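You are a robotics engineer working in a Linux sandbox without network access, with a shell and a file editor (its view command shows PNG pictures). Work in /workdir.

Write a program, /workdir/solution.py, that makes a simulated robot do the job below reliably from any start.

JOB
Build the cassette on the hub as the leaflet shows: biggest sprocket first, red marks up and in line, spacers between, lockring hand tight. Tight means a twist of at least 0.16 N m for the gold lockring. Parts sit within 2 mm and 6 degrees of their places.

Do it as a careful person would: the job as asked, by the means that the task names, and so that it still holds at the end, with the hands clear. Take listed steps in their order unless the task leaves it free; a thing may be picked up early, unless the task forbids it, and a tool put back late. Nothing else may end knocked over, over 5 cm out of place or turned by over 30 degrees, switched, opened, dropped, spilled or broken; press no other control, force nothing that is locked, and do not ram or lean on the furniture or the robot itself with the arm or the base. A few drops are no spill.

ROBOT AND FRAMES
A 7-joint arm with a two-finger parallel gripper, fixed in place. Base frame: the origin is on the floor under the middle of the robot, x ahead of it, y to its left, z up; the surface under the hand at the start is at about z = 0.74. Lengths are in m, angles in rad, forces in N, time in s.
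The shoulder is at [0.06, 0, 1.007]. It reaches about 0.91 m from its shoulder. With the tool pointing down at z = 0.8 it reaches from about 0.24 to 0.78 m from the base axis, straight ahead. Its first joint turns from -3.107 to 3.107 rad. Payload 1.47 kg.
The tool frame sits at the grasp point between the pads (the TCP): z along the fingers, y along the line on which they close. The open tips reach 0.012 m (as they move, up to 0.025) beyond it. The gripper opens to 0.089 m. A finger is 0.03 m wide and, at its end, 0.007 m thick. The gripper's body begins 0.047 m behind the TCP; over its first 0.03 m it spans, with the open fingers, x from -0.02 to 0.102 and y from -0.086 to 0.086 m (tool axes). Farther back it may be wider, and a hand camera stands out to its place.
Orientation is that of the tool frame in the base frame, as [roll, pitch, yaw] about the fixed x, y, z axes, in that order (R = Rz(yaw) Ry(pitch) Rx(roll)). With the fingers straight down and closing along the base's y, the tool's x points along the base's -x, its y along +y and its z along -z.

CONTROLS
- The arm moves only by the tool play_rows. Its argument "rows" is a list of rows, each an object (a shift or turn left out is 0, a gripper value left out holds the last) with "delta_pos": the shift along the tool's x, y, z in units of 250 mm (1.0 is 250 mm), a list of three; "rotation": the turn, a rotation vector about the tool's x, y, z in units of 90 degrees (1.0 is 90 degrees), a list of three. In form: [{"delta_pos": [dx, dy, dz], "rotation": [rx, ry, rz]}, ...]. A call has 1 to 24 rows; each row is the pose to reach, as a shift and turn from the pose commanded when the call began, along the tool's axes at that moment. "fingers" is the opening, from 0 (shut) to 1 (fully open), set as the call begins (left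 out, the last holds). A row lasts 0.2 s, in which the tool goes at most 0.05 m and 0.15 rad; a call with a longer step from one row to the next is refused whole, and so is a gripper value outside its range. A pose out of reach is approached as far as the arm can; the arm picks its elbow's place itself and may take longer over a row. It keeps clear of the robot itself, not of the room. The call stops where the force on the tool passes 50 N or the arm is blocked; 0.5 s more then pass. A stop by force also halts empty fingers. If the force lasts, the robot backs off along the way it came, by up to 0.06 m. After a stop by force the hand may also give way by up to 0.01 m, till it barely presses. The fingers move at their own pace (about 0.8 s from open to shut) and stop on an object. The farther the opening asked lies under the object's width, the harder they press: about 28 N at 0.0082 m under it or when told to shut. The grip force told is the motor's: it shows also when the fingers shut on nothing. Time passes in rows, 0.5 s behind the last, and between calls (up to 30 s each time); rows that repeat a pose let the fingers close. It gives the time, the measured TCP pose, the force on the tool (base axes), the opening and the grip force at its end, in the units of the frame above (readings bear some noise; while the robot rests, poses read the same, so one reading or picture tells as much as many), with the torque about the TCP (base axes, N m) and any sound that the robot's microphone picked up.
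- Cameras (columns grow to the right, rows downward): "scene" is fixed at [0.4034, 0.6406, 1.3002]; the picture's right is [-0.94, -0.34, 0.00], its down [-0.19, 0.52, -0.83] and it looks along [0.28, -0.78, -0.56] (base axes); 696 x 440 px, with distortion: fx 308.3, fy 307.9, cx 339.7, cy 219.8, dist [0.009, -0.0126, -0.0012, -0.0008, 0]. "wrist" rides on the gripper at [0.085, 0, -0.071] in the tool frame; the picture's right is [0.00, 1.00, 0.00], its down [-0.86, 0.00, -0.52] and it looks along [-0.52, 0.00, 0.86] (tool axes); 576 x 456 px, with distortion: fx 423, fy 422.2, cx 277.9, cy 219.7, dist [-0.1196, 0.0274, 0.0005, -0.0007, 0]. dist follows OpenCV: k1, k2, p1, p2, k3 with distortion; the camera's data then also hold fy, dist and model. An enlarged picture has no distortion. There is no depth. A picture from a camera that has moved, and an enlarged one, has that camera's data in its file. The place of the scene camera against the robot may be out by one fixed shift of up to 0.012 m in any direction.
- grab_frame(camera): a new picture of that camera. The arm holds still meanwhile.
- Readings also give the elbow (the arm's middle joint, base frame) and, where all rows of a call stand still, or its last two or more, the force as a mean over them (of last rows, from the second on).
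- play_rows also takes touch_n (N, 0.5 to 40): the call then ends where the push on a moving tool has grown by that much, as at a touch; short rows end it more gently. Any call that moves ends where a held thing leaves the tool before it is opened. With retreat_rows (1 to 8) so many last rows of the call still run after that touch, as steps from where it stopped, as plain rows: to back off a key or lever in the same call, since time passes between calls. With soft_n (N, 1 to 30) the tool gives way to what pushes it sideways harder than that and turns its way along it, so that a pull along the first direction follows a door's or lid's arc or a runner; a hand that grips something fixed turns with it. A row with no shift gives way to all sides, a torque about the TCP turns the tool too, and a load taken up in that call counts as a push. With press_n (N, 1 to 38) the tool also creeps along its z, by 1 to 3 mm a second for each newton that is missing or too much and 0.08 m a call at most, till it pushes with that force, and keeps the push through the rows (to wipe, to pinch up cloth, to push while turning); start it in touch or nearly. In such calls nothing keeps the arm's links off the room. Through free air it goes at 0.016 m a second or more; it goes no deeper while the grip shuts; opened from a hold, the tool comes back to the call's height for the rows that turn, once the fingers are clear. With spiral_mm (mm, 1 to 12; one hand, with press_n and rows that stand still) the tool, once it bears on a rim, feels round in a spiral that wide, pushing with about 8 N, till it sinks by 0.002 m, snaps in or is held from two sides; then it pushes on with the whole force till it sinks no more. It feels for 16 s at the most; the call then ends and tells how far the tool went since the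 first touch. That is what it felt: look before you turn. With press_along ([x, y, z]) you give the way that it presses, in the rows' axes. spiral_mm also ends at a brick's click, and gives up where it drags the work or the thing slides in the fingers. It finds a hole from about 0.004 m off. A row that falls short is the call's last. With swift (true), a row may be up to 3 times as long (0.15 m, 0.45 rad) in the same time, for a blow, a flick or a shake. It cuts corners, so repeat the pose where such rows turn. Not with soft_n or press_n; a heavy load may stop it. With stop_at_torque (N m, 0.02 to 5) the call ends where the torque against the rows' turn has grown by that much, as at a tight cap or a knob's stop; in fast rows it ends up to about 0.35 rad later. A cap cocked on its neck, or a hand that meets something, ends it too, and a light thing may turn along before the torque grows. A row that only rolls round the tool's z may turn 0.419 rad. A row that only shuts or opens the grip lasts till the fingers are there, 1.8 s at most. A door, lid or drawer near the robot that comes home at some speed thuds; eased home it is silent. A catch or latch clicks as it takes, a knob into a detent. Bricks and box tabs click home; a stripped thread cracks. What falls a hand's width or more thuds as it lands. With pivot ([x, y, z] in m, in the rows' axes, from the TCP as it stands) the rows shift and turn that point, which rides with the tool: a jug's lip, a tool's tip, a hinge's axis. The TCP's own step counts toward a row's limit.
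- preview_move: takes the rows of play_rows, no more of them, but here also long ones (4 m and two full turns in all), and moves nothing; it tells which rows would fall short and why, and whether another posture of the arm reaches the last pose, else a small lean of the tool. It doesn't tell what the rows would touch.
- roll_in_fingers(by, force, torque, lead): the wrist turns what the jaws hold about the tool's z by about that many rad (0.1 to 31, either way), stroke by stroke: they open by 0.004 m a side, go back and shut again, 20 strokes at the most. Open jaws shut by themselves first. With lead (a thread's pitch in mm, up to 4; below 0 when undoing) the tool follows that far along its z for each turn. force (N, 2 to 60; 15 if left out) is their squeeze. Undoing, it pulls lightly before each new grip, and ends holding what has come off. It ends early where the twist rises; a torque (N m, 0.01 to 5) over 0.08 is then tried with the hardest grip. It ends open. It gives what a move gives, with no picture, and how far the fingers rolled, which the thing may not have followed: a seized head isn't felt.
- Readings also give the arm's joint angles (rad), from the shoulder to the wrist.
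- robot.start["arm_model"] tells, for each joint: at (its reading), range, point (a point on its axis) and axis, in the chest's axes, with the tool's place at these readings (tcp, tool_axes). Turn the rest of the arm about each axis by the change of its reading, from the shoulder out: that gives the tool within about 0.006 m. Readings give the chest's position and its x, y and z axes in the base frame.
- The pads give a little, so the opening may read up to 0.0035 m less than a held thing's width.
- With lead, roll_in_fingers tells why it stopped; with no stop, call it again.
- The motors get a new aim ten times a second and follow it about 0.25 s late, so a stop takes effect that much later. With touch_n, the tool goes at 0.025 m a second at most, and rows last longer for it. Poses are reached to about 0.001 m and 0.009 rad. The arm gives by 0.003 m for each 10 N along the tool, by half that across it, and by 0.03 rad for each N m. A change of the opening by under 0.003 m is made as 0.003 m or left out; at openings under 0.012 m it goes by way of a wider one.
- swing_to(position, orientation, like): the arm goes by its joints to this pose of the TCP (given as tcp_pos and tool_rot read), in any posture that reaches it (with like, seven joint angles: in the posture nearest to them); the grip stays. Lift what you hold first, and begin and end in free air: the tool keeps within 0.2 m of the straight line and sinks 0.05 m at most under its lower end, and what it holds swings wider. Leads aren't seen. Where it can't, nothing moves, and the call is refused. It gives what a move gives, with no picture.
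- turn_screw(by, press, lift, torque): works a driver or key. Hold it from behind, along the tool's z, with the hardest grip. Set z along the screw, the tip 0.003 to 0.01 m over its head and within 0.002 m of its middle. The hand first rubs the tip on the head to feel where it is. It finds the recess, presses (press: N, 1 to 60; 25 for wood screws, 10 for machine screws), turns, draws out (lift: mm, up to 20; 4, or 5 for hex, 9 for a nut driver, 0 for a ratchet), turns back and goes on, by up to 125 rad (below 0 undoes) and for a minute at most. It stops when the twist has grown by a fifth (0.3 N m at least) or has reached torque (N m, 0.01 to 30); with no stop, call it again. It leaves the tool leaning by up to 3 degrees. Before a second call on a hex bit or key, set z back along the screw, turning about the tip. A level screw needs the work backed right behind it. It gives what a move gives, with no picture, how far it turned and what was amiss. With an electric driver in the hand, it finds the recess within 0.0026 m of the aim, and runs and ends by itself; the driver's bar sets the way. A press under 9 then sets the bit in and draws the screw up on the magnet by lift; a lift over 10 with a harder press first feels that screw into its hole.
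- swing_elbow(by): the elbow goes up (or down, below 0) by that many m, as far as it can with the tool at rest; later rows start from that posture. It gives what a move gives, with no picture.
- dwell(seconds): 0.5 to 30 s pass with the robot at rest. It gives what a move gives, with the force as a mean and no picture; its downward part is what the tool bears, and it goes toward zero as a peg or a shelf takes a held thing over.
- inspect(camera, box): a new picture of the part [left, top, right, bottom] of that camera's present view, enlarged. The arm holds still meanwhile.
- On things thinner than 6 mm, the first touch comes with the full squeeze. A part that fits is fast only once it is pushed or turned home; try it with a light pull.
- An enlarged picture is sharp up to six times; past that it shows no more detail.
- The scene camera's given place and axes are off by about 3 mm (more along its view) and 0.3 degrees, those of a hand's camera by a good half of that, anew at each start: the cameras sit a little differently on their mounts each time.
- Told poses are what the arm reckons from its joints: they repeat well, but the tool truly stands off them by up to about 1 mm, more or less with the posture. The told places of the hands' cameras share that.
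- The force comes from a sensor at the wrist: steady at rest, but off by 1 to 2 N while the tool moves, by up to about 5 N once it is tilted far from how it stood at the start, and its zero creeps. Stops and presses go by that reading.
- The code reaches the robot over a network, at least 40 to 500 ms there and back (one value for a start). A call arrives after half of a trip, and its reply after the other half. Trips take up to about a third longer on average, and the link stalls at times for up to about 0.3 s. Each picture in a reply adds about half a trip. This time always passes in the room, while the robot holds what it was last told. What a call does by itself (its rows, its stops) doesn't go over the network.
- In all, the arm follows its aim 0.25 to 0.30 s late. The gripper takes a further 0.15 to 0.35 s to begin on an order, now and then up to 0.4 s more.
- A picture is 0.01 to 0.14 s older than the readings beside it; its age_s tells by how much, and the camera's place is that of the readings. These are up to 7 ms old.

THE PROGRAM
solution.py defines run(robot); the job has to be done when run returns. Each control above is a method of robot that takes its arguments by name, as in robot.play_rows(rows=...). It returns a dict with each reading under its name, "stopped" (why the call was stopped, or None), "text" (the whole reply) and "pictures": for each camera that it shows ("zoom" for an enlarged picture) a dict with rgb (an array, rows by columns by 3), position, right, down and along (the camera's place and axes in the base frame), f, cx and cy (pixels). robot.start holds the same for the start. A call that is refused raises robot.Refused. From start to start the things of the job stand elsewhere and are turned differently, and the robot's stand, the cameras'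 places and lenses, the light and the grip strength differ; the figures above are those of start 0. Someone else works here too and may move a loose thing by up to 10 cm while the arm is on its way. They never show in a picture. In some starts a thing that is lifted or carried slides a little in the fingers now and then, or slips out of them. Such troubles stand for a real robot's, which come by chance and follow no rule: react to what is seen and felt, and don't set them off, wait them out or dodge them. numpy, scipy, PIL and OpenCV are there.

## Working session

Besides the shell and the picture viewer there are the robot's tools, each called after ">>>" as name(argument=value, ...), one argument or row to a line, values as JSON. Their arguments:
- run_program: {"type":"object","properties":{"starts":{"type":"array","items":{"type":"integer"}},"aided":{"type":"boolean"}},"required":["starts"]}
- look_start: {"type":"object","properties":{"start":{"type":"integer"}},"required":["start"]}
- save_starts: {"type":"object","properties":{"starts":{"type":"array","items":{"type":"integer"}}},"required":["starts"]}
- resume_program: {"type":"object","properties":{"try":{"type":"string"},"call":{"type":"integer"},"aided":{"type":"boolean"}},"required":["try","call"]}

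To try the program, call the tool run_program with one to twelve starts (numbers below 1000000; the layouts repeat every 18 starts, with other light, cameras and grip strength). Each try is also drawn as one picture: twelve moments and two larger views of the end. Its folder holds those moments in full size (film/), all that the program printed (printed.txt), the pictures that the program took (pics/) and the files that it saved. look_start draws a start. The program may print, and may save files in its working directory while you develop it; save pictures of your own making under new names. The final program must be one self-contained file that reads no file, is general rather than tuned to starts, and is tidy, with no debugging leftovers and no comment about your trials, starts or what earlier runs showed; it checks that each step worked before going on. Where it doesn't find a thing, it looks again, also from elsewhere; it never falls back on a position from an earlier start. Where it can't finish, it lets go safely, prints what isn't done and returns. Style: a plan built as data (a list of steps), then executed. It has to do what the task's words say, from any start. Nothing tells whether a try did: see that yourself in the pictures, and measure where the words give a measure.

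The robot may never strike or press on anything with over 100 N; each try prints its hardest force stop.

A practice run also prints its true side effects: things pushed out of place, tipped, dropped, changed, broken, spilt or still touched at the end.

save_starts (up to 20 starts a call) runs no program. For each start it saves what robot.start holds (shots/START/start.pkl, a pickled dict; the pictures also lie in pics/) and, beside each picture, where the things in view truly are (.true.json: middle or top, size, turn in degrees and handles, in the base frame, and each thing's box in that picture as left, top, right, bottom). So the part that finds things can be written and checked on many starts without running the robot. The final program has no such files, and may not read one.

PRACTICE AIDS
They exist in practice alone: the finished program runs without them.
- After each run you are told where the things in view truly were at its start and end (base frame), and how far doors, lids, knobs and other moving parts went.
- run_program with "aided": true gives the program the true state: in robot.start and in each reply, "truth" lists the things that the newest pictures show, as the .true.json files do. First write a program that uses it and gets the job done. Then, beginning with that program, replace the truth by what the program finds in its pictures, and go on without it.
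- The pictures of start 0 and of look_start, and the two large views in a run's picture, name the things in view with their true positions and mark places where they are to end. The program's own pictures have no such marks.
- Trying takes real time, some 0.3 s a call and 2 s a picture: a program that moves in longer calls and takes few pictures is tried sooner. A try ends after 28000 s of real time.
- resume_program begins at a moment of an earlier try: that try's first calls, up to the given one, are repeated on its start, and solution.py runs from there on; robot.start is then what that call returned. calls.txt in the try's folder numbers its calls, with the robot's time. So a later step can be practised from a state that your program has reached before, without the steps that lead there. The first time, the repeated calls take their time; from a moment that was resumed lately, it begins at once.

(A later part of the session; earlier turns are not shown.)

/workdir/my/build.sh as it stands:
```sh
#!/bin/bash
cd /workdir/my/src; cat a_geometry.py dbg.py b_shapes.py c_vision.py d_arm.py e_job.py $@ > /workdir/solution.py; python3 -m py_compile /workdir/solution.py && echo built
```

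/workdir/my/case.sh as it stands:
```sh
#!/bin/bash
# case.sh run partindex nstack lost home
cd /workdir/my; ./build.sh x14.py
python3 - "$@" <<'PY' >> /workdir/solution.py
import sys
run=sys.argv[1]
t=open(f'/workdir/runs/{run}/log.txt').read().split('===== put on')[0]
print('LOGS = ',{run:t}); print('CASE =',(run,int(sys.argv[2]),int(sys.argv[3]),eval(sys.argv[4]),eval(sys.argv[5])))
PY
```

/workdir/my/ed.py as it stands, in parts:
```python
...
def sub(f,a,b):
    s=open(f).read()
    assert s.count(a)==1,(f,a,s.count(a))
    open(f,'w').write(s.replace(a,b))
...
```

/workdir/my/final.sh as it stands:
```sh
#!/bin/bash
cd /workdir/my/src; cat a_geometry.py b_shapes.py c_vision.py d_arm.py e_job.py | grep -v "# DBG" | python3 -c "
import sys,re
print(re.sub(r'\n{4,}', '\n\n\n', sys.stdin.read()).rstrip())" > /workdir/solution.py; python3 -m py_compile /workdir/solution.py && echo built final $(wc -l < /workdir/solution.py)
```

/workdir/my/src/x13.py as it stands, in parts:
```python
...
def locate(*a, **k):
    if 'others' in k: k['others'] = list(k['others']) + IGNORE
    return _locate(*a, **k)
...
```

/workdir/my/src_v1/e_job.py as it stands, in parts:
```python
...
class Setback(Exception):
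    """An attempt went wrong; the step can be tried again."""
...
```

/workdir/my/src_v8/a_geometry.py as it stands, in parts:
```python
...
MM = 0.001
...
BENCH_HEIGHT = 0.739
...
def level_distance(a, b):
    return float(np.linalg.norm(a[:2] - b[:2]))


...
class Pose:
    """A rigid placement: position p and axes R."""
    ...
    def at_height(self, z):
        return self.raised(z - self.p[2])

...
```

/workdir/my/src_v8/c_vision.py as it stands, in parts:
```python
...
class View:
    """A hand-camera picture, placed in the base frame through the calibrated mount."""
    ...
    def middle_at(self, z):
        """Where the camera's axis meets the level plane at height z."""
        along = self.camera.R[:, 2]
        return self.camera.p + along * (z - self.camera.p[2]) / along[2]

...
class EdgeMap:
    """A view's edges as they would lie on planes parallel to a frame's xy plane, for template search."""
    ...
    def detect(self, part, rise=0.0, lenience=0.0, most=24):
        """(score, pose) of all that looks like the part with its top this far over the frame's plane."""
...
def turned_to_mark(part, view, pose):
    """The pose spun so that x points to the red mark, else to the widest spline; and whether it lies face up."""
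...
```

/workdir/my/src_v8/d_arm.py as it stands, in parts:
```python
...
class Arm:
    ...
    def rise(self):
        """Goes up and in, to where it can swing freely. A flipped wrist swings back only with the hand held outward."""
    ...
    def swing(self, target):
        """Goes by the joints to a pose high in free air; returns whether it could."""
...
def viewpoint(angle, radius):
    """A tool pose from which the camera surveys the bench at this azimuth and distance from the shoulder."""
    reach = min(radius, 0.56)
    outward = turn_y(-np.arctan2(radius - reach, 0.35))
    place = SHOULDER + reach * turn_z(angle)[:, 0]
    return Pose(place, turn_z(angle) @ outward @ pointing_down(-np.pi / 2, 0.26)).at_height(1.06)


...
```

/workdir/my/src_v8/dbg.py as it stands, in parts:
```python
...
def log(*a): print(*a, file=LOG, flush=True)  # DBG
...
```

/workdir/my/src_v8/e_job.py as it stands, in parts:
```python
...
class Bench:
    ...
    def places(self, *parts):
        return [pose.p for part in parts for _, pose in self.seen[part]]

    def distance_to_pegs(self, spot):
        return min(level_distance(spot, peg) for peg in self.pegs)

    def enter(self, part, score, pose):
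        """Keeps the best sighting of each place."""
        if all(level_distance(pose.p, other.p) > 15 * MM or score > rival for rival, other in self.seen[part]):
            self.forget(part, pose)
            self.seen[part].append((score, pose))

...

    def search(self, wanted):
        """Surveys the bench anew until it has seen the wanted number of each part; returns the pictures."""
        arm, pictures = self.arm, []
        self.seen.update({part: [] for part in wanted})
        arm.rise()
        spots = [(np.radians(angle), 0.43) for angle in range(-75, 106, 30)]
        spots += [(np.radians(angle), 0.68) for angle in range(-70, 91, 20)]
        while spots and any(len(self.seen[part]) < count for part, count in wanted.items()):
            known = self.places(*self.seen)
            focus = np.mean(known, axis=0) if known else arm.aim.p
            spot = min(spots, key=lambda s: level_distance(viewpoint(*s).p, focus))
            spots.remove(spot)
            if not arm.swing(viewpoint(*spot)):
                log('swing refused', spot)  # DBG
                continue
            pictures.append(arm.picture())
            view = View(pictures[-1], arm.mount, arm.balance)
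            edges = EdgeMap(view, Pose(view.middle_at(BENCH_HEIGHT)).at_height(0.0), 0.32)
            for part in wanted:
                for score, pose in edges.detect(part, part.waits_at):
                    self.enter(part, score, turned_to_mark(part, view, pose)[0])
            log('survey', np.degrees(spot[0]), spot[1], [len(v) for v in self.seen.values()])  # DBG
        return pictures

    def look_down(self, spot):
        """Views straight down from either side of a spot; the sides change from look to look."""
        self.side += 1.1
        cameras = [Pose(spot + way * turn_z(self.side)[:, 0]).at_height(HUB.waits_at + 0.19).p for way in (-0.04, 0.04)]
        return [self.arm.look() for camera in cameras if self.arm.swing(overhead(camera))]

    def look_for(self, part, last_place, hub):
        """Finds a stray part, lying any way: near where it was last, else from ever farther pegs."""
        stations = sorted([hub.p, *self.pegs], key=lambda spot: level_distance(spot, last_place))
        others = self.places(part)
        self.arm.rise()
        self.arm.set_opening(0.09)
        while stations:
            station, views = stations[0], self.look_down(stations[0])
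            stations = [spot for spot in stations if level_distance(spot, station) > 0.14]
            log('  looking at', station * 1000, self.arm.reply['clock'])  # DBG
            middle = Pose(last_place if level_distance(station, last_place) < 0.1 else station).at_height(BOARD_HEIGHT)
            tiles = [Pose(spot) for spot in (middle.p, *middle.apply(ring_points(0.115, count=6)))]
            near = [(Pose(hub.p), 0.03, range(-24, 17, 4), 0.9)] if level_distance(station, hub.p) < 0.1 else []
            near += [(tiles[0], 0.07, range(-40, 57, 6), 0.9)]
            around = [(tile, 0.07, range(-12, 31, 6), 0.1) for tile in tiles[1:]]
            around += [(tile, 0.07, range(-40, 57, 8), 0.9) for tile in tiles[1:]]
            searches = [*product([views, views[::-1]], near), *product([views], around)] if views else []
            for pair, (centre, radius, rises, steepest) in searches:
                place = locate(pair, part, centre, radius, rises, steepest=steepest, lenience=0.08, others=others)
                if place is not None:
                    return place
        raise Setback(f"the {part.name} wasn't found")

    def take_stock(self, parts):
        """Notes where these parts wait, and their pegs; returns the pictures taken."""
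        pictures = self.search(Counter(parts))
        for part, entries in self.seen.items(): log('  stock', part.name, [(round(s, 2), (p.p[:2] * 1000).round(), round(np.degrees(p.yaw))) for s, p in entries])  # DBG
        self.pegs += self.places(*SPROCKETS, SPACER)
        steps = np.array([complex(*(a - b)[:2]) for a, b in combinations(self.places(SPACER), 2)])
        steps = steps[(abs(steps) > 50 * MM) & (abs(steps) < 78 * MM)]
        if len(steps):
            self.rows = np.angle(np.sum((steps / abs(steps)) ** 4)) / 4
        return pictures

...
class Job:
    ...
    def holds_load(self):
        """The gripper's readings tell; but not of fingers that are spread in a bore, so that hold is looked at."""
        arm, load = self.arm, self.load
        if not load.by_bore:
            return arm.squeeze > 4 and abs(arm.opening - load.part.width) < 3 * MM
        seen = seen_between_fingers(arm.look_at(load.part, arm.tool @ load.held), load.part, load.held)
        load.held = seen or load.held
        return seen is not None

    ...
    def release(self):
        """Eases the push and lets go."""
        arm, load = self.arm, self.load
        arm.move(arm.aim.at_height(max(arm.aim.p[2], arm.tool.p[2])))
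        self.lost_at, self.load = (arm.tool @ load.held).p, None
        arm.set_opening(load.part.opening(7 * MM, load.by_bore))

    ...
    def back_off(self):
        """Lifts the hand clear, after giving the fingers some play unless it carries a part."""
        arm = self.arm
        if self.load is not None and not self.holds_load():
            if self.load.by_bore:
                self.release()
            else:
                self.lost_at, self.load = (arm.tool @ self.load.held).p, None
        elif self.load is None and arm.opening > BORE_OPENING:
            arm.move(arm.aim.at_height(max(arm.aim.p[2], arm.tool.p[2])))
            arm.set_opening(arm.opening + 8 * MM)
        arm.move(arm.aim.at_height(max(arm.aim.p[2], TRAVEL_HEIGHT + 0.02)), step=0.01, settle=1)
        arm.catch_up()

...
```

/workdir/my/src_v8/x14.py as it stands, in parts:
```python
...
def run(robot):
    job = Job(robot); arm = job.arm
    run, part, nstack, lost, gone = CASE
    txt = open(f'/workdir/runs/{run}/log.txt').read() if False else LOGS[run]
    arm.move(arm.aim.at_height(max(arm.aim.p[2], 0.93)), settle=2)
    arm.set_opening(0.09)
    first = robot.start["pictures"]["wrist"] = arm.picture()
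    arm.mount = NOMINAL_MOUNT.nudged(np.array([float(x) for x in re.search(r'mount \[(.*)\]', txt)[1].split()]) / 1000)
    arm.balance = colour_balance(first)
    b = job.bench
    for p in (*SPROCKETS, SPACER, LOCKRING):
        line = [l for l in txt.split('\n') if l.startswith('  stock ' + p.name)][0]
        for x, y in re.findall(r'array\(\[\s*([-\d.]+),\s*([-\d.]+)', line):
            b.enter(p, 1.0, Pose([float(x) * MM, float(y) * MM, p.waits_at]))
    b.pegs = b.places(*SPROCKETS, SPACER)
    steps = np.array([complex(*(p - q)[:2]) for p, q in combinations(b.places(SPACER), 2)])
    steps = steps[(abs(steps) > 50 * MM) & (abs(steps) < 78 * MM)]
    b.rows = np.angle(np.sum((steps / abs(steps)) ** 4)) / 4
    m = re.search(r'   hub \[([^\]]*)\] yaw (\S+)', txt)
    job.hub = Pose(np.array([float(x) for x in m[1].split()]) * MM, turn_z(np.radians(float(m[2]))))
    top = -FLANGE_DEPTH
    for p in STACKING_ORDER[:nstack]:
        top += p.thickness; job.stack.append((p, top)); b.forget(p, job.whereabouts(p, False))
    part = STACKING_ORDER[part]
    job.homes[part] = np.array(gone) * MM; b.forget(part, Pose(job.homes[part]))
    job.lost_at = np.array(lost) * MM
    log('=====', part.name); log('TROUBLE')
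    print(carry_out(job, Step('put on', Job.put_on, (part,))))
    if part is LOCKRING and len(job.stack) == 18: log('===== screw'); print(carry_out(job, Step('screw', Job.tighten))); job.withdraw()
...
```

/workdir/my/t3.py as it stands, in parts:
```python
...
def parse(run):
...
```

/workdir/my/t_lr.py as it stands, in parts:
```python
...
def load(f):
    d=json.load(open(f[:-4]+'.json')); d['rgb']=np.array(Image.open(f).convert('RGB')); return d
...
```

```bash
cd /workdir && sed -n '/===== put on the 16/,/===== put on the 15/p' runs/078_start4035/log.txt | grep -v "mean force" | sed -n '/on rim/,$p' | sed 's/ q \[.*//; s/ shift.*//; s/; the commanded.*//' | cut -c1-170 | head -90
```

```text
  on rim 1.1 t 534.8 p [774.1 221.4 877.1] err [-0.14  0.52  0.    0.98  0.22  3.82] F [-1.0, 0.3, 2.4] T [-0.08, -0.06, -0.03] w 0.0668 g 26.8
  level t 552.0 p [762.9 226.8 888. ] err [ 0.36  0.05  0.06 -3.05 -0.58  2.53] F [-3.1, 1.1, 6.1] T [0.46, 0.77, 0.08] w 0.0816 g 0.0
[1.161, 1.166, -0.923, 1.456, -1.215, 0.698, 2.388]
   locate 16-tooth sprocket [771.46 220.64 860.4 ] yaw -154.5 tilt [-1.11 -0.06] share 0.95 False
  level grip t 558.1 p [762.4 226.1 852.7] err [-0.35  0.25 -0.2  -2.87 -0.67  3.53] F [-3.3, 0.9, 6.4] T [0.47, 0.81, 0.1] w 0.0668 g 26.5
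  rolled t 565.3 p [765.8 224.4 960. ] err [ 0.21  0.25 -0.99 -3.32  1.96 -1.52] F [-3.0, 1.1, 5.0] T [0.35, 0.53, 0.09] w 0.0668 g 26.0
[0.942, 0.787, -0.609, 1.471, -1.213, 0.724, -1.115]
  lowered 5.2 t 570.6 p [766.8 223.8 875.4] err [ 1.21 -0.35  1.41 -2.48 -2.01 -3.95] F [-0.9, 0.0, 6.7] T [0.32, 0.5, 0.06] w 0.0668 g 26.7
TROUBLE the 16-tooth sprocket lay face down
  looking at [771.23 221.42 859.29] 589.6
   locate 16-tooth sprocket [773.04 216.4  855.99] yaw 80.3 tilt [ 12.65 -31.5 ] share 0.87 True
  grip: cost 35.1 wrists 49 -109 lean 22 gap 62.4 hublean 48 slant 11.6
  above t 605.5 p [775.4 215.2 890.3] err [-0.01  0.29 -0.21 -1.27  0.76  4.02] F [-0.7, 0.3, 1.7] T [0.0, 0.0, 0.0] w 0.0775 g 0.1
   locate 16-tooth sprocket [773.54 216.07 855.37] yaw 80.3 tilt [ 12.72 -31.55] share 0.98 True
  grip: cost 35.1 wrists 49 -109 lean 22 gap 61.8 hublean 48 slant 11.6
  down -0.1 t 609.9 p [776.1 214.9 861.8] err [ 0.19  0.33 -0.11 -1.55 -1.42 -3.49] F [-0.8, 0.3, 1.8] T [0.01, -0.02, 0.0] w 0.0775 g 0.1
  grip t 611.7 p [776.  214.9 862.1] err [ 0.09  0.33  0.19 -1.55 -1.42 -3.49] F [-0.8, 0.3, 1.8] T [0.0, -0.01, 0.0] w 0.0624 g 23.0
  LOST t 611.7 p [776.  214.9 862.1] err [ 0.09  0.33  0.19 -1.55 -1.42 -3.49] F [-0.8, 0.3, 1.8] T [0.0, -0.01, 0.0] w 0.0624 g 23.0
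TROUBLE the 16-tooth sprocket isn't in the hand
RESULT put on the 16-tooth sprocket False 318 306
===== put on spacer 4
  grip: cost 3.5 wrists -34 -3 lean 16 gap 8.5 hublean 16 slant 0.0
  above t 621.7 p [639.1 130.6 824.3] err [ 0.   -0.15  0.    1.66 -0.8  -0.13] F [-1.1, 0.0, 0.8] T [-0.03, -0.12, -0.04] w 0.0624 g 23.6
   locate spacer [638.52 129.79 772.29] yaw -0.0 tilt [0.   0.06] share 0.54 True
  grip: cost 3.5 wrists -34 -3 lean 16 gap 8.8 hublean 16 slant 0.0
   note: ['stopped in row 6: the held thing left the tool
  SLIPPED t 627.9 p [640.3 131.  793.4] err [0. 0. 0. 0. 0. 0.] F [-0.8, -0.1, 1.1] T [-0.03, -0.08, -0.03] w 0.0525 g 0.0
TROUBLE it slipped out of the fingers
  looking at [638.63 129.46 771.  ] 641.1
   locate spacer [637.61 131.67 775.76] yaw 0.0 tilt [ 0.41 -0.7 ] share 0.62 True
  grip: cost 3.8 wrists 57 -3 lean 16 gap 8.3 hublean 17 slant 0.1
  above t 652.3 p [638.6 130.2 825. ] err [-0.3  -0.24 -0.03 -5.08 -0.33  2.5 ] F [-0.8, -0.2, 1.1] T [0.06, -0.07, 0.03] w 0.0525 g 0.0
   locate spacer [637.66 131.91 775.83] yaw 0.1 tilt [ 2.9 -3. ] share 0.56 True
   locate spacer [637.58 131.86 774.89] yaw 0.4 tilt [ 5.49 -5.41] share 0.66 True
  grip: cost 3.2 wrists 57 -3 lean 10 gap 8.4 hublean 18 slant 0.0
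   note: ["stopped in row 3: the force on the tool changed by as much as was asked
  down 16.3 t 657.6 p [639.  131.4 810.9] err [ 0.54  0.38  0.    5.07 -5.52 -4.18] F [-0.3, -0.5, 2.7] T [0.08, -0.09, -0.01] w 0.0525 g 0.2
TROUBLE the fingers met something above the spacer
  looking at [638.63 129.46 771.  ] 669.5
   locate spacer [639.62 128.3  780.84] yaw 1.8 tilt [ 16.12 -17.95] share 0.49 True
  grip: cost 13.2 wrists 62 -5 lean 10 gap 8.0 hublean 35 slant 0.3
  above t 705.2 p [640.6 127.2 827.7] err [ 0.2  -0.17 -0.56  1.7   3.47 -0.61] F [-0.4, -0.4, 0.5] T [0.07, -0.06, 0.01] w 0.0528 g 0.2
   locate spacer [638.31 128.87 780.08] yaw 2.1 tilt [ 16.22 -18.77] share 0.52 True
   locate spacer [638.23 128.72 780.44] yaw 1.9 tilt [ 12.13 -18.88] share 0.49 True
  grip: cost 13.2 wrists 62 -5 lean 10 gap 8.0 hublean 35 slant 0.3
   note: ["stopped in row 3: the force on the tool changed by as much as was asked
  down 10.4 t 712.7 p [640.9 126.9 810.7] err [ 0.5  -0.47  0.    1.7   3.47 -0.61] F [-0.6, -0.5, 0.8] T [0.02, -0.12, 0.0] w 0.0528 g 0.0
TROUBLE the fingers met something above the spacer
  looking at [638.63 129.46 771.  ] 724.2
   locate spacer [638.97 128.42 779.17] yaw 5.2 tilt [ 20.6  -19.29] share 0.56 True
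  grip: cost 17.9 wrists 13 -101 lean 0 gap 8.3 hublean 21 slant 7.0
  above t 757.5 p [638.7 128.7 819.5] err [-0.27  0.28  0.16 -3.59 -0.    2.  ] F [-0.5, -0.6, 0.0] T [0.09, -0.07, -0.01] w 0.0528 g 0.1
   locate spacer [638.81 128.56 779.96] yaw 5.1 tilt [ 20.32 -19.04] share 0.67 True
  grip: cost 17.6 wrists 13 -100 lean 0 gap 9.2 hublean 21 slant 6.9
  down -0.6 t 761.6 p [638.5 128.6 791.6] err [-0.31  0.04 -0.63 -3.59 -0.    2.  ] F [-0.5, -0.5, -0.4] T [0.08, -0.07, -0.01] w 0.0528 g 0.0
  grip t 763.0 p [640.  128.9 795.6] err [ 1.19  0.34  3.37 -0.59 -2.    2.  ] F [-0.8, -0.3, 4.1] T [0.04, -0.04, -0.03] w 0.032 g 17.5
  LOST t 763.0 p [640.  128.9 795.6] err [ 1.19  0.34  3.37 -0.59 -2.    2.  ] F [-0.8, -0.3, 4.1] T [0.04, -0.04, -0.03] w 0.032 g 17.5
TROUBLE the spacer isn't in the hand
   note: ['stopped in row 2: the held thing left the tool
  SLIPPED t 763.9 p [638.6 128.6 810. ] err [0. 0. 0. 0. 0. 0.] F [-0.7, -0.7, 0.1] T [0.11, -0.05, -0.02] w 0.0247 g 0.4
TROUBLE it slipped out of the fingers
  looking at [638.63 129.46 771.  ] 776.6
   locate spacer [652.22 131.97 765.03] yaw -1.8 tilt [30.17  5.38] share 0.38 True
   locate spacer [650.62 132.01 768.7 ] yaw -1.0 tilt [41.22  5.03] share 0.50 True
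  grip: cost 51.3 wrists -17 -99 lean 0 gap 0.6 hublean 42 slant 5.9
  above t 815.8 p [650.6 132.  817.9] err [-0.02 -0.01  0.13  2.88 -1.8   1.4 ] F [-0.4, -1.0, 0.0] T [0.14, -0.06, -0.01] w 0.0528 g 0.0
   locate spacer [650.57 132.19 766.7 ] yaw -0.8 tilt [41.38  4.91] share 0.53 True
   locate spacer [648.85 133.34 767.6 ] yaw -2.7 tilt [12.05 22.47] share 0.40 True
  grip: cost 51.3 wrists -17 -99 lean 0 gap 0.6 hublean 42 slant 5.9
  down -0.1 t 822.7 p [650.7 131.9 781.9] err [ 0.08 -0.11 -0.08  2.88 -1.8   1.4 ] F [-0.5, -1.1, 0.5] T [0.13, -0.11, 0.0] w 0.0528 g 0.3
  grip t 828.2 p [650.  134.8 783.5] err [-0.62  2.79  1.52  7.71 -0.13 10.41] F [-1.9, 1.4, 3.3] T [0.25, -0.01, 0.19] w 0.0372 g 18.6
  LOST t 828.2 p [650.  134.8 783.5] err [-0.62  2.79  1.52  7.71 -0.13 10.41] F [-1.9, 1.4, 3.3] T [0.25, -0.01, 0.19] w 0.0372 g 18.6
TROUBLE the spacer isn't in the hand
   note: ['heard: thud']
  looking at [638.63 129.46 771.  ] 839.1
   locate spacer [688.73 185.32 856.68] yaw -3.7 tilt [-35.7   -7.17] share 0.27 True
   locate spacer [650.43 131.76 748.56] yaw -0.0 tilt [-0.04 -0.01] share 0.00 True
   locate spacer [765.11 131.97 748.3 ] yaw -0.0 tilt [0.13 0.07] share 0.00 True
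   locate spacer [717.54 219.31 772.7 ] yaw -0.0 tilt [-0.03 -0.17] share 0.32 True
   locate spacer [593.21 231.77 747.51] yaw -0.0 tilt [-0.05 -0.1 ] share 0.00 True
   locate spacer [535.64 131.85 747.99] yaw 0.0 tilt [-0.06  0.19] share 0.00 True
   locate spacer [593.66  32.45 748.27] yaw -0.0 tilt [0.07 0.13] share 0.00 True
   locate spacer [708.38  31.65 747.54] yaw -0.0 tilt [0.06 0.11] share 0.00 True
   locate spacer [765.11 131.97 748.3 ] yaw -0.0 tilt [0.13 0.07] share 0.00 True
   locate spacer [717.54 219.31 772.7 ] yaw -0.0 tilt [-0.03 -0.17] share 0.32 True
   locate spacer [593.21 231.77 747.51] yaw -0.0 tilt [-0.05 -0.1 ] share 0.00 True
   locate spacer [535.64 131.85 747.99] yaw 0.0 tilt [-0.06  0.19] share 0.00 True
   locate spacer [593.66  32.45 748.27] yaw -0.0 tilt [0.07 0.13] share 0.00 True
   locate spacer [708.38  31.65 747.54] yaw -0.0 tilt [0.06 0.11] share 0.00 True
  looking at [686.49  -4.77 771.  ] 871.4
```

```bash
cd /workdir/my && python3 - <<'E'
from ed import *
sub('e_job.py','''            return arm.squeeze > 4 and abs(arm.opening - load.part.width) < 3 * MM
''','''            across = load.part.width * np.hypot(*load.held.R[1, :2])        # less than its width if it is askew
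            return arm.squeeze > 4 and across - 3 * MM < arm.opening < load.part.width + 3 * MM
''')
sub('e_job.py','''            if self.load.by_bore:
                self.release()
''','''            if self.load.by_bore or arm.squeeze > 1:
                self.release()
''')
s=open('e_job.py').read()
a=s.index('    def search(self, wanted):'); b=s.index('    def look_down(self, spot):')
s=s[:a]+'''    def overviews(self):
        """Yields pictures of the bench from high up, with their edge maps: first near what has been seen."""
        arm = self.arm
        arm.rise()
        spots = [viewpoint(np.radians(angle), 0.43) for angle in range(-75, 106, 30)]
        spots += [viewpoint(np.radians(angle), 0.68) for angle in range(-70, 91, 20)]
        while spots:
            focus = np.mean(self.places(*self.seen) or [arm.aim.p], axis=0)
            spot = spots.pop(np.argmin([level_distance(spot.p, focus) for spot in spots]))
            if arm.swing(spot):
                picture = arm.picture()
                view = View(picture, arm.mount, arm.balance)
                log('survey', spot.p, [len(v) for v in self.seen.values()])  # DBG
                yield picture, EdgeMap(view, Pose(view.middle_at(BENCH_HEIGHT)).at_height(0.0), 0.32)

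    def search(self, wanted):
        """Surveys the bench anew until it has seen the wanted number of each part; returns the pictures."""
        self.seen.update({part: [] for part in wanted})
        pictures = []
        for picture, edges in self.overviews():
            pictures.append(picture)
            for part in wanted:
                for score, pose in edges.detect(part, part.waits_at):
                    self.enter(part, score, turned_to_mark(part, edges.view, pose)[0])
            if all(len(self.seen[part]) >= count for part, count in wanted.items()):
                break
        return pictures

'''+s[b:]
open('e_job.py','w').write(s)
sub('e_job.py','''                    return place
        raise Setback(f"the {part.name} wasn't found")
''','''                    return place
        return self.look_afar(part)

    def look_afar(self, part):
        """Finds a part that has rolled away and lies flat, anywhere on the bench."""
        for _, edges in self.overviews():
            for _, guess in edges.detect(part, BENCH_HEIGHT + part.thickness + 2 * MM, lenience=0.15):
                place = locate([edges.view], part, turned_to_mark(part, edges.view, guess)[0], 8 * MM, rises=(0,),
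                               steepest=0.1, lenience=0.0, others=self.places(part))
                if place is not None and self.distance_to_pegs(place.p) > 0.06:
                    return place
        raise Setback(f"the {part.name} wasn't found")
''')
sub('e_job.py','''near where it was last, else from ever farther pegs."""''','''near where it was last, else from ever farther pegs, else afar."""')
E
./build.sh; grep -n "INJECTED" -A3 ../runs/078_start4033/log.txt | cut -c1-120 | tail -5; grep -n "looking at" ../runs/078_start4033/log.txt | sed -n 10,12p; grep -c . ../runs/078_start4033/calls.txt; grep -n " 58[0-9]\.[0-9] s\| 57[0-9]\.[0-9] s" ../runs/078_start4035/calls.txt
```

```text
built
--
325:INJECTED drop 13 18 [584.  208.8 912. ]
326-   note: ['heard: thud']
327-TROUBLE injected
328-   note: ['mean force: [-0.37, -0.15, -0.1]']
236:  looking at [485.59 196.42 771.  ] 433.4
330:  looking at [595.16 255.32 858.77] 592.8
347:  looking at [489.8  105.47 771.  ] 628.2
329
303:303 570.6 s play_rows
304:304 571.4 s play_rows
305:305 572.6 s play_rows
306:306 573.5 s play_rows
307:307 574.7 s play_rows
308:308 576.7 s play_rows
309:309 579.9 s play_rows
310:310 580.7 s play_rows
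311:311 581.9 s play_rows
312:312 582.8 s play_rows
313:313 583.6 s play_rows
314:314 587.4 s swing_to
315:315 587.5 s grab_frame
316:316 589.6 s swing_to
317:317 589.7 s grab_frame  File "<stdin>", line 58
    sub('e_job.py','''near where it was last, else from ever farther pegs."""''','''near where it was last, else from ever farther pegs, else afar."""')
                                                                                 ^
SyntaxError: unterminated triple-quoted string literal (detected at line 58)
```

```bash
cd /workdir/my && python3 - <<'E'
from ed import *
sub('e_job.py','''            return arm.squeeze > 4 and abs(arm.opening - load.part.width) < 3 * MM
''','''            across = load.part.width * np.hypot(*load.held.R[1, :2])        # less than its width if it is askew
            return arm.squeeze > 4 and across - 3 * MM < arm.opening < load.part.width + 3 * MM
''')
sub('e_job.py','''            if self.load.by_bore:
                self.release()
''','''            if self.load.by_bore or arm.squeeze > 1:
                self.release()
''')
s=open('e_job.py').read()
a=s.index('    def search(self, wanted):'); b=s.index('    def look_down(self, spot):')
s=s[:a]+'''    def overviews(self):
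        """Yields pictures of the bench from high up, with their edge maps: first near what has been seen."""
        arm = self.arm
        arm.rise()
        spots = [viewpoint(np.radians(angle), 0.43) for angle in range(-75, 106, 30)]
        spots += [viewpoint(np.radians(angle), 0.68) for angle in range(-70, 91, 20)]
        while spots:
            focus = np.mean(self.places(*self.seen) or [arm.aim.p], axis=0)
            spot = spots.pop(np.argmin([level_distance(spot.p, focus) for spot in spots]))
            if arm.swing(spot):
                picture = arm.picture()
                view = View(picture, arm.mount, arm.balance)
                log('survey', spot.p, [len(v) for v in self.seen.values()])  # DBG
                yield picture, EdgeMap(view, Pose(view.middle_at(BENCH_HEIGHT)).at_height(0.0), 0.32)

    def search(self, wanted):
        """Surveys the bench anew until it has seen the wanted number of each part; returns the pictures."""
        self.seen.update({part: [] for part in wanted})
        pictures = []
        for picture, edges in self.overviews():
            pictures.append(picture)
            for part in wanted:
                for score, pose in edges.detect(part, part.waits_at):
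                    self.enter(part, score, turned_to_mark(part, edges.view, pose)[0])
            if all(len(self.seen[part]) >= count for part, count in wanted.items()):
                break
        return pictures

'''+s[b:]
open('e_job.py','w').write(s)
sub('e_job.py','''                    return place
        raise Setback(f"the {part.name} wasn't found")
''','''                    return place
        return self.look_afar(part)

    def look_afar(self, part):
        """Finds a part that has rolled away and lies flat, anywhere on the bench."""
        for _, edges in self.overviews():
            for _, guess in edges.detect(part, BENCH_HEIGHT + part.thickness + 2 * MM, lenience=0.15):
                place = locate([edges.view], part, turned_to_mark(part, edges.view, guess)[0], 8 * MM, rises=(0,),
                               steepest=0.1, lenience=0.0, others=self.places(part))
                if place is not None and self.distance_to_pegs(place.p) > 0.06:
                    return place
        raise Setback(f"the {part.name} wasn't found")
''')
sub('e_job.py',"else from ever farther pegs.","else from ever farther pegs, else afar.")
E
./build.sh; sed -n 225,262p ../runs/078_start4033/calls.txt | tr '\n' ';'
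./case.sh 078_start4033 2 0 "[584,208,890]" "[261.5,258,777]"; sed -i "s/^    job.lost_at = np.array(lost) \* MM/    job.lost_at = np.array(lost) * MM; _lf = b.look_for; b.look_for = lambda p, *a: (setattr(b, 'look_for', _lf), b.look_afar(p))[1]/" ../solution.py
```

```text
built
225 591.2 s swing_to;226 591.2 s grab_frame;227 592.8 s swing_to;228 592.8 s grab_frame;229 625.2 s swing_to;230 625.3 s grab_frame;231 628.2 s swing_to;232 628.2 s grab_frame;233 659.4 s swing_to;234 659.5 s grab_frame;235 660.8 s swing_to;236 660.9 s grab_frame;237 692.8 s swing_to;238 692.8 s grab_frame;239 694.1 s swing_to;240 694.2 s grab_frame;241 727.4 s swing_to;242 727.5 s grab_frame;243 730.0 s swing_to;244 730.1 s grab_frame;245 761.5 s swing_to;246 761.6 s grab_frame;247 762.8 s swing_to;248 762.9 s grab_frame;249 793.7 s play_rows;250 794.5 s play_rows;251 795.5 s play_rows;252 798.1 s play_rows;253 798.9 s play_rows;254 800.9 s swing_to;255 801.0 s grab_frame;256 802.5 s swing_to;257 802.6 s grab_frame;258 835.0 s swing_to;259 835.1 s grab_frame;260 837.9 s swing_to;261 837.9 s grab_frame;262 869.9 s swing_to;built
```

>>> resume_program(
  try="078_start4033",
  call=226,
)

```text
start 4033: the program ran to its end; ended at 688 s after 51 calls; force stops 0; side effects: none; picture: runs/079_start4033/film.png
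truly, at the start (base frame, m): twenty-one tooth sprocket middle [0.183, 0.34, 0.777], turned -61.0 degrees; blue spacer middle [0.4, 0.101, 0.771], turned -43.0 degrees; nineteen tooth sprocket middle [0.262, 0.258, 0.777], turned -58.0 degrees; blue spacer middle [0.447, 0.058, 0.771], turned -43.0 degrees; seventeen tooth sprocket middle [0.334, 0.186, 0.777], turned -22.0 degrees; blue spacer middle [0.494, 0.015, 0.771], turned -43.0 degrees; sixteen tooth sprocket middle [0.259, 0.422, 0.777], turned -72.0 degrees; blue spacer middle [0.443, 0.149, 0.771], turned -43.0 degrees; fifteen tooth sprocket middle [0.324, 0.345, 0.777], turned -37.0 degrees; blue spacer middle [0.491, 0.105, 0.771], turned -43.0 degrees; fourteen tooth sprocket middle [0.393, 0.27, 0.777], turned -28.0 degrees; blue spacer middle [0.538, 0.062, 0.771], turned -43.0 degrees; thirteen tooth sprocket middle [0.33, 0.484, 0.777], turned -66.0 degrees; blue spacer middle [0.487, 0.196, 0.771], turned -43.0 degrees; twelve tooth sprocket middle [0.393, 0.412, 0.777], turned -75.0 degrees; blue spacer middle [0.534, 0.152, 0.771], turned -43.0 degrees
truly, at the end (base frame, m): twenty-one tooth sprocket middle [0.182, 0.339, 0.777], turned 5.0 degrees; blue spacer middle [0.399, 0.097, 0.771], turned -42.0 degrees; nineteen tooth sprocket middle [0.596, 0.256, 0.827], turned -45.0 degrees; blue spacer middle [0.447, 0.055, 0.771], turned -42.0 degrees; seventeen tooth sprocket middle [0.334, 0.186, 0.777], turned -22.0 degrees; blue spacer middle [0.495, 0.012, 0.771], turned -42.0 degrees; sixteen tooth sprocket middle [0.259, 0.422, 0.777], turned -72.0 degrees; blue spacer middle [0.441, 0.145, 0.771], turned -42.0 degrees; fifteen tooth sprocket middle [0.324, 0.345, 0.777], turned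 -37.0 degrees; blue spacer middle [0.489, 0.103, 0.771], turned -42.0 degrees; fourteen tooth sprocket middle [0.393, 0.27, 0.777], turned -28.0 degrees; blue spacer middle [0.537, 0.06, 0.771], turned -42.0 degrees; thirteen tooth sprocket middle [0.33, 0.484, 0.777], turned -66.0 degrees; blue spacer middle [0.488, 0.189, 0.767], turned -16.0 degrees; twelve tooth sprocket middle [0.393, 0.412, 0.777], turned -75.0 degrees; blue spacer middle [0.595, 0.256, 0.825], turned -162.0 degrees
Trying to put on: the 19-tooth sprocket has to be gripped afresh
True
```

```bash
cd /workdir && grep -v "mean force" runs/079_start4033/log.txt | sed 's/ q \[.*//; s/; the commanded.*//' | cut -c1-150 | head -34; cd my; ./case.sh 078_start4035 6 6 "[772,221,864]" "[443,379,777]"
```

```text
===== 19-tooth sprocket
TROUBLE
survey [0.36 0.3  1.06] [0, 1, 0, 1, 1, 1, 1, 1, 1, 1, 8, 1]
survey [0.48 0.11 1.06] [0, 1, 0, 1, 1, 1, 1, 1, 1, 1, 8, 1]
   locate 19-tooth sprocket [677.16  22.67 743.41] yaw 91.8 tilt [-0.5   0.04] share 0.67 True shift [-0.98 -0.39  0.61] level 0.00
  grip: cost 3.1 wrists 109 -1 lean 10 gap 38.9 hublean 10 slant 0.3
  above t 618.5 p [673.4  10.8 818.3] err [ 0.14  0.76  0.11  0.31  2.58 -1.78] F [0.2, -0.2, -0.2] T [0.01, 0.02, -0.01] w 0.0888 g 0.0
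   locate 19-tooth sprocket [678.88  21.21 744.22] yaw 91.5 tilt [-0.02 -0.06] share 0.65 True shift [ 1.72 -1.47  0.81] level 0.00
  grip: cost 2.4 wrists 109 -1 lean 10 gap 40.9 hublean 10 slant 0.0
  down -0.4 t 624.4 p [674.7   9.7 757.8] err [-0.21  1.11 -0.44 -0.27  0.7   4.57] F [0.0, -0.1, -0.2] T [0.0, 0.0, -0.01] w 0.0888 g 0.1
  grip t 625.8 p [675.4  10.1 761.2] err [ 0.49  1.51  2.96  4.15 -1.92 -2.23] F [-0.2, 0.6, 4.3] T [0.09, 0.12, -0.02] w 0.0787 g 17.9
  weight 0.30 of 0.72
  awkward? strain 0.0 lean 10 roll -0 overhang 1.7
  put back: cost 0.0 lean 10
   locate 19-tooth sprocket [261.75 257.69 806.41] yaw -109.8 tilt [-0.16 -0.22] share 0.94 True shift [-0.37 -0.44 -0.21] level 0.00
   note: ["stopped in row 8: the force on the tool changed by as much as was asked
  back 0.2 t 641.7 p [269.4 267.7 794.4] err [ 0.17  0.2   0.    3.98 -2.54  2.95] F [0.2, 0.1, 0.0] T [0.0, 0.01, -0.01] w 0.0787 g 17.9
TROUBLE the 19-tooth sprocket has to be gripped afresh
  grip: cost 0.0 wrists -84 -86 lean 0 gap 21.6 hublean 0 slant 0.0
  above t 657.4 p [261.8 257.6 817.4] err [ 0.3  -0.4   0.38  1.61  3.99 -0.16] F [0.2, 0.0, -0.1] T [-0.01, 0.01, -0.01] w 0.0888 g 0.1
   locate 19-tooth sprocket [262.18 258.16 777.24] yaw -109.7 tilt [0.05 0.1 ] share 0.97 True shift [0.68 0.16 0.24] level 0.00
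  grip: cost 0.2 wrists -85 -86 lean 0 gap 21.1 hublean 0 slant 0.1
  down -0.6 t 661.6 p [262.3 257.7 788.6] err [ 0.12 -0.46 -0.58  0.15  5.37 -4.72] F [0.0, 0.1, -0.4] T [-0.04, 0.0, 0.0] w 0.0888 g 0.0
  grip t 662.8 p [262.1 257.5 789.9] err [-0.08 -0.66  0.72  1.59  4.    3.27] F [-0.1, -0.2, 0.6] T [-0.02, -0.01, -0.02] w 0.0787 g 28.1
  weight 0.30 of 0.72
  awkward? strain 0.0 lean 0 roll 0 overhang 3.7
  sight t 668.4 p [615.7 204.  899. ] err [ 0.   -0.28 -0.1  -0.67  2.81  3.16] F [0.1, 0.1, -0.6] T [-0.01, 0.01, -0.02] w 0.0787 g 27.9
   hub [595.16 255.38 858.61] yaw -134.9 tilt [ 0.04 -0.02] share 0.90 moved [ 0.19 -0.12 -0.03]
   locate 19-tooth sprocket [615.52 204.49 886.21] yaw -134.8 tilt [0.89 0.09] share 0.91 True shift [-0.45 -0.2   0.14] level 0.00
  over t 671.1 p [594.9 254.8 888.2] err [-0.18 -0.18  0.27 -2.75 -2.02 -1.42] F [0.1, 0.0, -0.6] T [0.0, 0.03, -0.01] w 0.0787 g 27.7
   locate 19-tooth sprocket [595.11 255.4  875.67] yaw -134.9 tilt [-0.04  0.1 ] share 0.88 True shift [ 0.01 -0.03  0.02] level 0.00
   drift [ 0.    0.42 -0.  ] side [0.15 0.06 0.  ] share 0.56
  hover t 674.4 p [595.1 254.7 875.5] err [-0.1  -0.36 -0.41 -1.61 -1.66 -1.76] F [0.1, 0.1, -0.4] T [-0.03, 0.02, 0.0] w 0.0787 g 27.8
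  off axis [-0.08 -0.38  4.39]
built
```

>>> resume_program(
  try="078_start4035",
  call=313,
)

```text
start 4035: the program ran to its end; ended at 802 s after 85 calls; force stops 0; side effects: none; picture: runs/080_start4035/film.png
truly, at the start (base frame, m): twenty-one tooth sprocket middle [0.366, 0.298, 0.777], turned -61.0 degrees; blue spacer middle [0.595, 0.083, 0.771], turned -44.0 degrees; nineteen tooth sprocket middle [0.444, 0.215, 0.777], turned -59.0 degrees; blue spacer middle [0.642, 0.039, 0.771], turned -44.0 degrees; seventeen tooth sprocket middle [0.515, 0.142, 0.777], turned -23.0 degrees; blue spacer middle [0.688, -0.006, 0.771], turned -44.0 degrees; sixteen tooth sprocket middle [0.444, 0.379, 0.777], turned -73.0 degrees; blue spacer middle [0.64, 0.129, 0.771], turned -44.0 degrees; fifteen tooth sprocket middle [0.508, 0.302, 0.777], turned -38.0 degrees; blue spacer middle [0.686, 0.085, 0.771], turned -44.0 degrees; fourteen tooth sprocket middle [0.576, 0.226, 0.777], turned -29.0 degrees; blue spacer middle [0.732, 0.041, 0.771], turned -44.0 degrees; thirteen tooth sprocket middle [0.515, 0.44, 0.777], turned -66.0 degrees; blue spacer middle [0.684, 0.175, 0.771], turned -44.0 degrees; twelve tooth sprocket middle [0.578, 0.367, 0.777], turned -76.0 degrees; blue spacer middle [0.73, 0.131, 0.771], turned -44.0 degrees
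truly, at the end (base frame, m): twenty-one tooth sprocket middle [0.772, 0.221, 0.825], turned -45.0 degrees; blue spacer middle [0.595, 0.083, 0.771], turned -44.0 degrees; nineteen tooth sprocket middle [0.772, 0.221, 0.829], turned -45.0 degrees; blue spacer middle [0.642, 0.039, 0.771], turned -44.0 degrees; seventeen tooth sprocket middle [0.772, 0.221, 0.833], turned -45.0 degrees; blue spacer middle [0.688, -0.006, 0.771], turned -44.0 degrees; sixteen tooth sprocket middle [0.443, 0.378, 0.777], turned -85.0 degrees; blue spacer middle [0.64, 0.129, 0.771], turned -44.0 degrees; fifteen tooth sprocket middle [0.498, 0.311, 0.772], turned -49.0 degrees; blue spacer middle [0.772, 0.221, 0.835], turned 82.0 degrees; fourteen tooth sprocket middle [0.576, 0.226, 0.777], turned -29.0 degrees; blue spacer middle [0.732, 0.041, 0.771], turned -44.0 degrees; thirteen tooth sprocket middle [0.516, 0.44, 0.777], turned -67.0 degrees; twelve tooth sprocket middle [0.581, 0.366, 0.779], turned -77.0 degrees; eleven tooth sprocket middle [0.639, 0.295, 0.777], turned -60.0 degrees; gold lockring middle [0.77, 0.101, 0.756], turned -126.0 degrees
Trying to put on: it slipped out of the fingers
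Trying to put on: the 16-tooth sprocket isn't in the hand
Trying to put on: the 16-tooth sprocket isn't in the hand
Trying to put on: the 16-tooth sprocket has to be gripped afresh
False
```

```bash
cd /workdir && grep -v "mean force" runs/080_start4035/log.txt | sed 's/ q \[.*//; s/; the commanded.*//; s/ shift.*//' | cut -c1-170 | head -30
```

```text
===== 16-tooth sprocket
TROUBLE
  looking at [771.43 221.08 859.08] 590.6
   locate 16-tooth sprocket [773.39 216.29 854.5 ] yaw 80.4 tilt [ 12.6  -31.12] share 0.90 True
  grip: cost 34.7 wrists 49 -109 lean 22 gap 61.1 hublean 48 slant 11.5
  above t 606.2 p [775.3 214.8 889.2] err [-0.46  0.    0.03 -2.98 -4.06  3.2 ] F [-0.9, 0.1, 1.9] T [0.04, -0.03, 0.02] w 0.0775 g 0.0
   locate 16-tooth sprocket [773.3  216.12 855.57] yaw 80.3 tilt [ 12.79 -31.46] share 0.97 True
  grip: cost 35.0 wrists 49 -109 lean 22 gap 62.1 hublean 48 slant 11.5
  down -0.5 t 610.1 p [776.  214.6 861.7] err [ 0.33 -0.03 -0.46  4.41  0.73 -3.57] F [-0.5, 0.2, 1.8] T [0.02, 0.02, 0.0] w 0.0775 g 0.1
  grip t 612.0 p [775.9 215.  862.1] err [ 0.23  0.37 -0.06  4.41  0.73 -1.57] F [-0.8, 0.6, 2.0] T [0.01, -0.03, 0.01] w 0.0624 g 23.1
  weight 0.90 of 0.51
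  awkward? strain 0.0 lean 48 roll 20 overhang 27.4
  put back: cost 0.0 lean 48
   note: ['heard: thud', 'stopped in row 17: the held thing left the tool
  SLIPPED t 618.5 p [440.2 382.2 898.4] err [0. 0. 0. 0. 0. 0.] F [-2.1, 0.5, 4.3] T [-0.36, 0.16, -0.21] w 0.0536 g 0.1
TROUBLE it slipped out of the fingers
  looking at [442.  379.  776.5] 630.0
   locate 16-tooth sprocket [469.25 355.03 768.11] yaw -92.6 tilt [ 20.57 -20.15] share 0.94 False
  grip: cost 22.5 wrists -80 -62 lean 49 gap 8.9 hublean 19 slant 4.2
  above t 659.5 p [476.3 343.5 814.1] err [-0.08 -0.24  0.04  2.93  0.55  0.73] F [-1.1, -1.8, -1.5] T [0.32, -0.01, -0.22] w 0.0775 g 0.1
   locate 16-tooth sprocket [469.51 355.25 768.41] yaw -92.7 tilt [ 20.69 -20.35] share 0.99 False
  grip: cost 22.5 wrists -80 -62 lean 49 gap 9.2 hublean 19 slant 4.2
  down 0.4 t 664.1 p [476.8 343.7 778.3] err [ 0.18 -0.27  0.38  2.93  0.55  1.22] F [-1.0, -2.0, -1.7] T [0.35, 0.01, -0.23] w 0.0775 g 0.1
  grip t 665.3 p [476.9 343.7 778.4] err [ 0.28 -0.27  0.48  2.93  0.55  2.22] F [-0.7, -1.8, -1.4] T [0.33, 0.0, -0.22] w 0.0556 g 0.6
  LOST t 665.3 p [476.9 343.7 778.4] err [ 0.28 -0.27  0.48  2.93  0.55  2.22] F [-0.7, -1.8, -1.4] T [0.33, 0.0, -0.22] w 0.0556 g 0.6
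TROUBLE the 16-tooth sprocket isn't in the hand
  looking at [442.  379.  776.5] 677.8
   locate 16-tooth sprocket [471.28 358.67 768.55] yaw -95.1 tilt [ 23.3  -17.82] share 0.91 False
  grip: cost 28.2 wrists 80 100 lean 0 gap 16.4 hublean 31 slant 0.4
   unwinding [-1.456, -0.625, 1.953, 1.787, 0.63, 1.171, 0.977]
```

```bash
cd /workdir/my && rm -rf src_v9 && cp -r src src_v9 && ./final.sh && cp ../solution.py final_v9.py && awk 'length>120{print FILENAME": "FNR}' ../solution.py; grep -n "log(\|show(\|DBG\|open(\|pickle\|truth\|self.turned\|\.reply" ../solution.py; python3 - <<'E'
import ast,re,builtins
src=open('/workdir/solution.py').read(); t=ast.parse(src)
defs=set()
for n in ast.walk(t):
    if isinstance(n,(ast.FunctionDef,ast.ClassDef)): defs.add(n.name)
for n in t.body:
    if isinstance(n,ast.Assign):
        for m in ast.walk(n.targets[0]):
            if isinstance(m,ast.Name): defs.add(m.id)
    if isinstance(n,(ast.Import,ast.ImportFrom)):
        for a in n.names: defs.add(a.asname or a.name)
print('unused',[d for d in defs if len(re.findall(r'\b'+d+r'\b',src))<2])
stored={m.id for m in ast.walk(t) if isinstance(m,ast.Name) and isinstance(m.ctx,ast.Store)}|{a.arg for a in ast.walk(t) if isinstance(a,ast.arg)}|{h.name for h in ast.walk(t) if isinstance(h,ast.ExceptHandler)}
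print('undefined',{m.id for m in ast.walk(t) if isinstance(m,ast.Name)}-stored-defs-set(dir(builtins)))
E
```

```text
built final 1602
unused ['__matmul__', '__add__']
undefined set()
```

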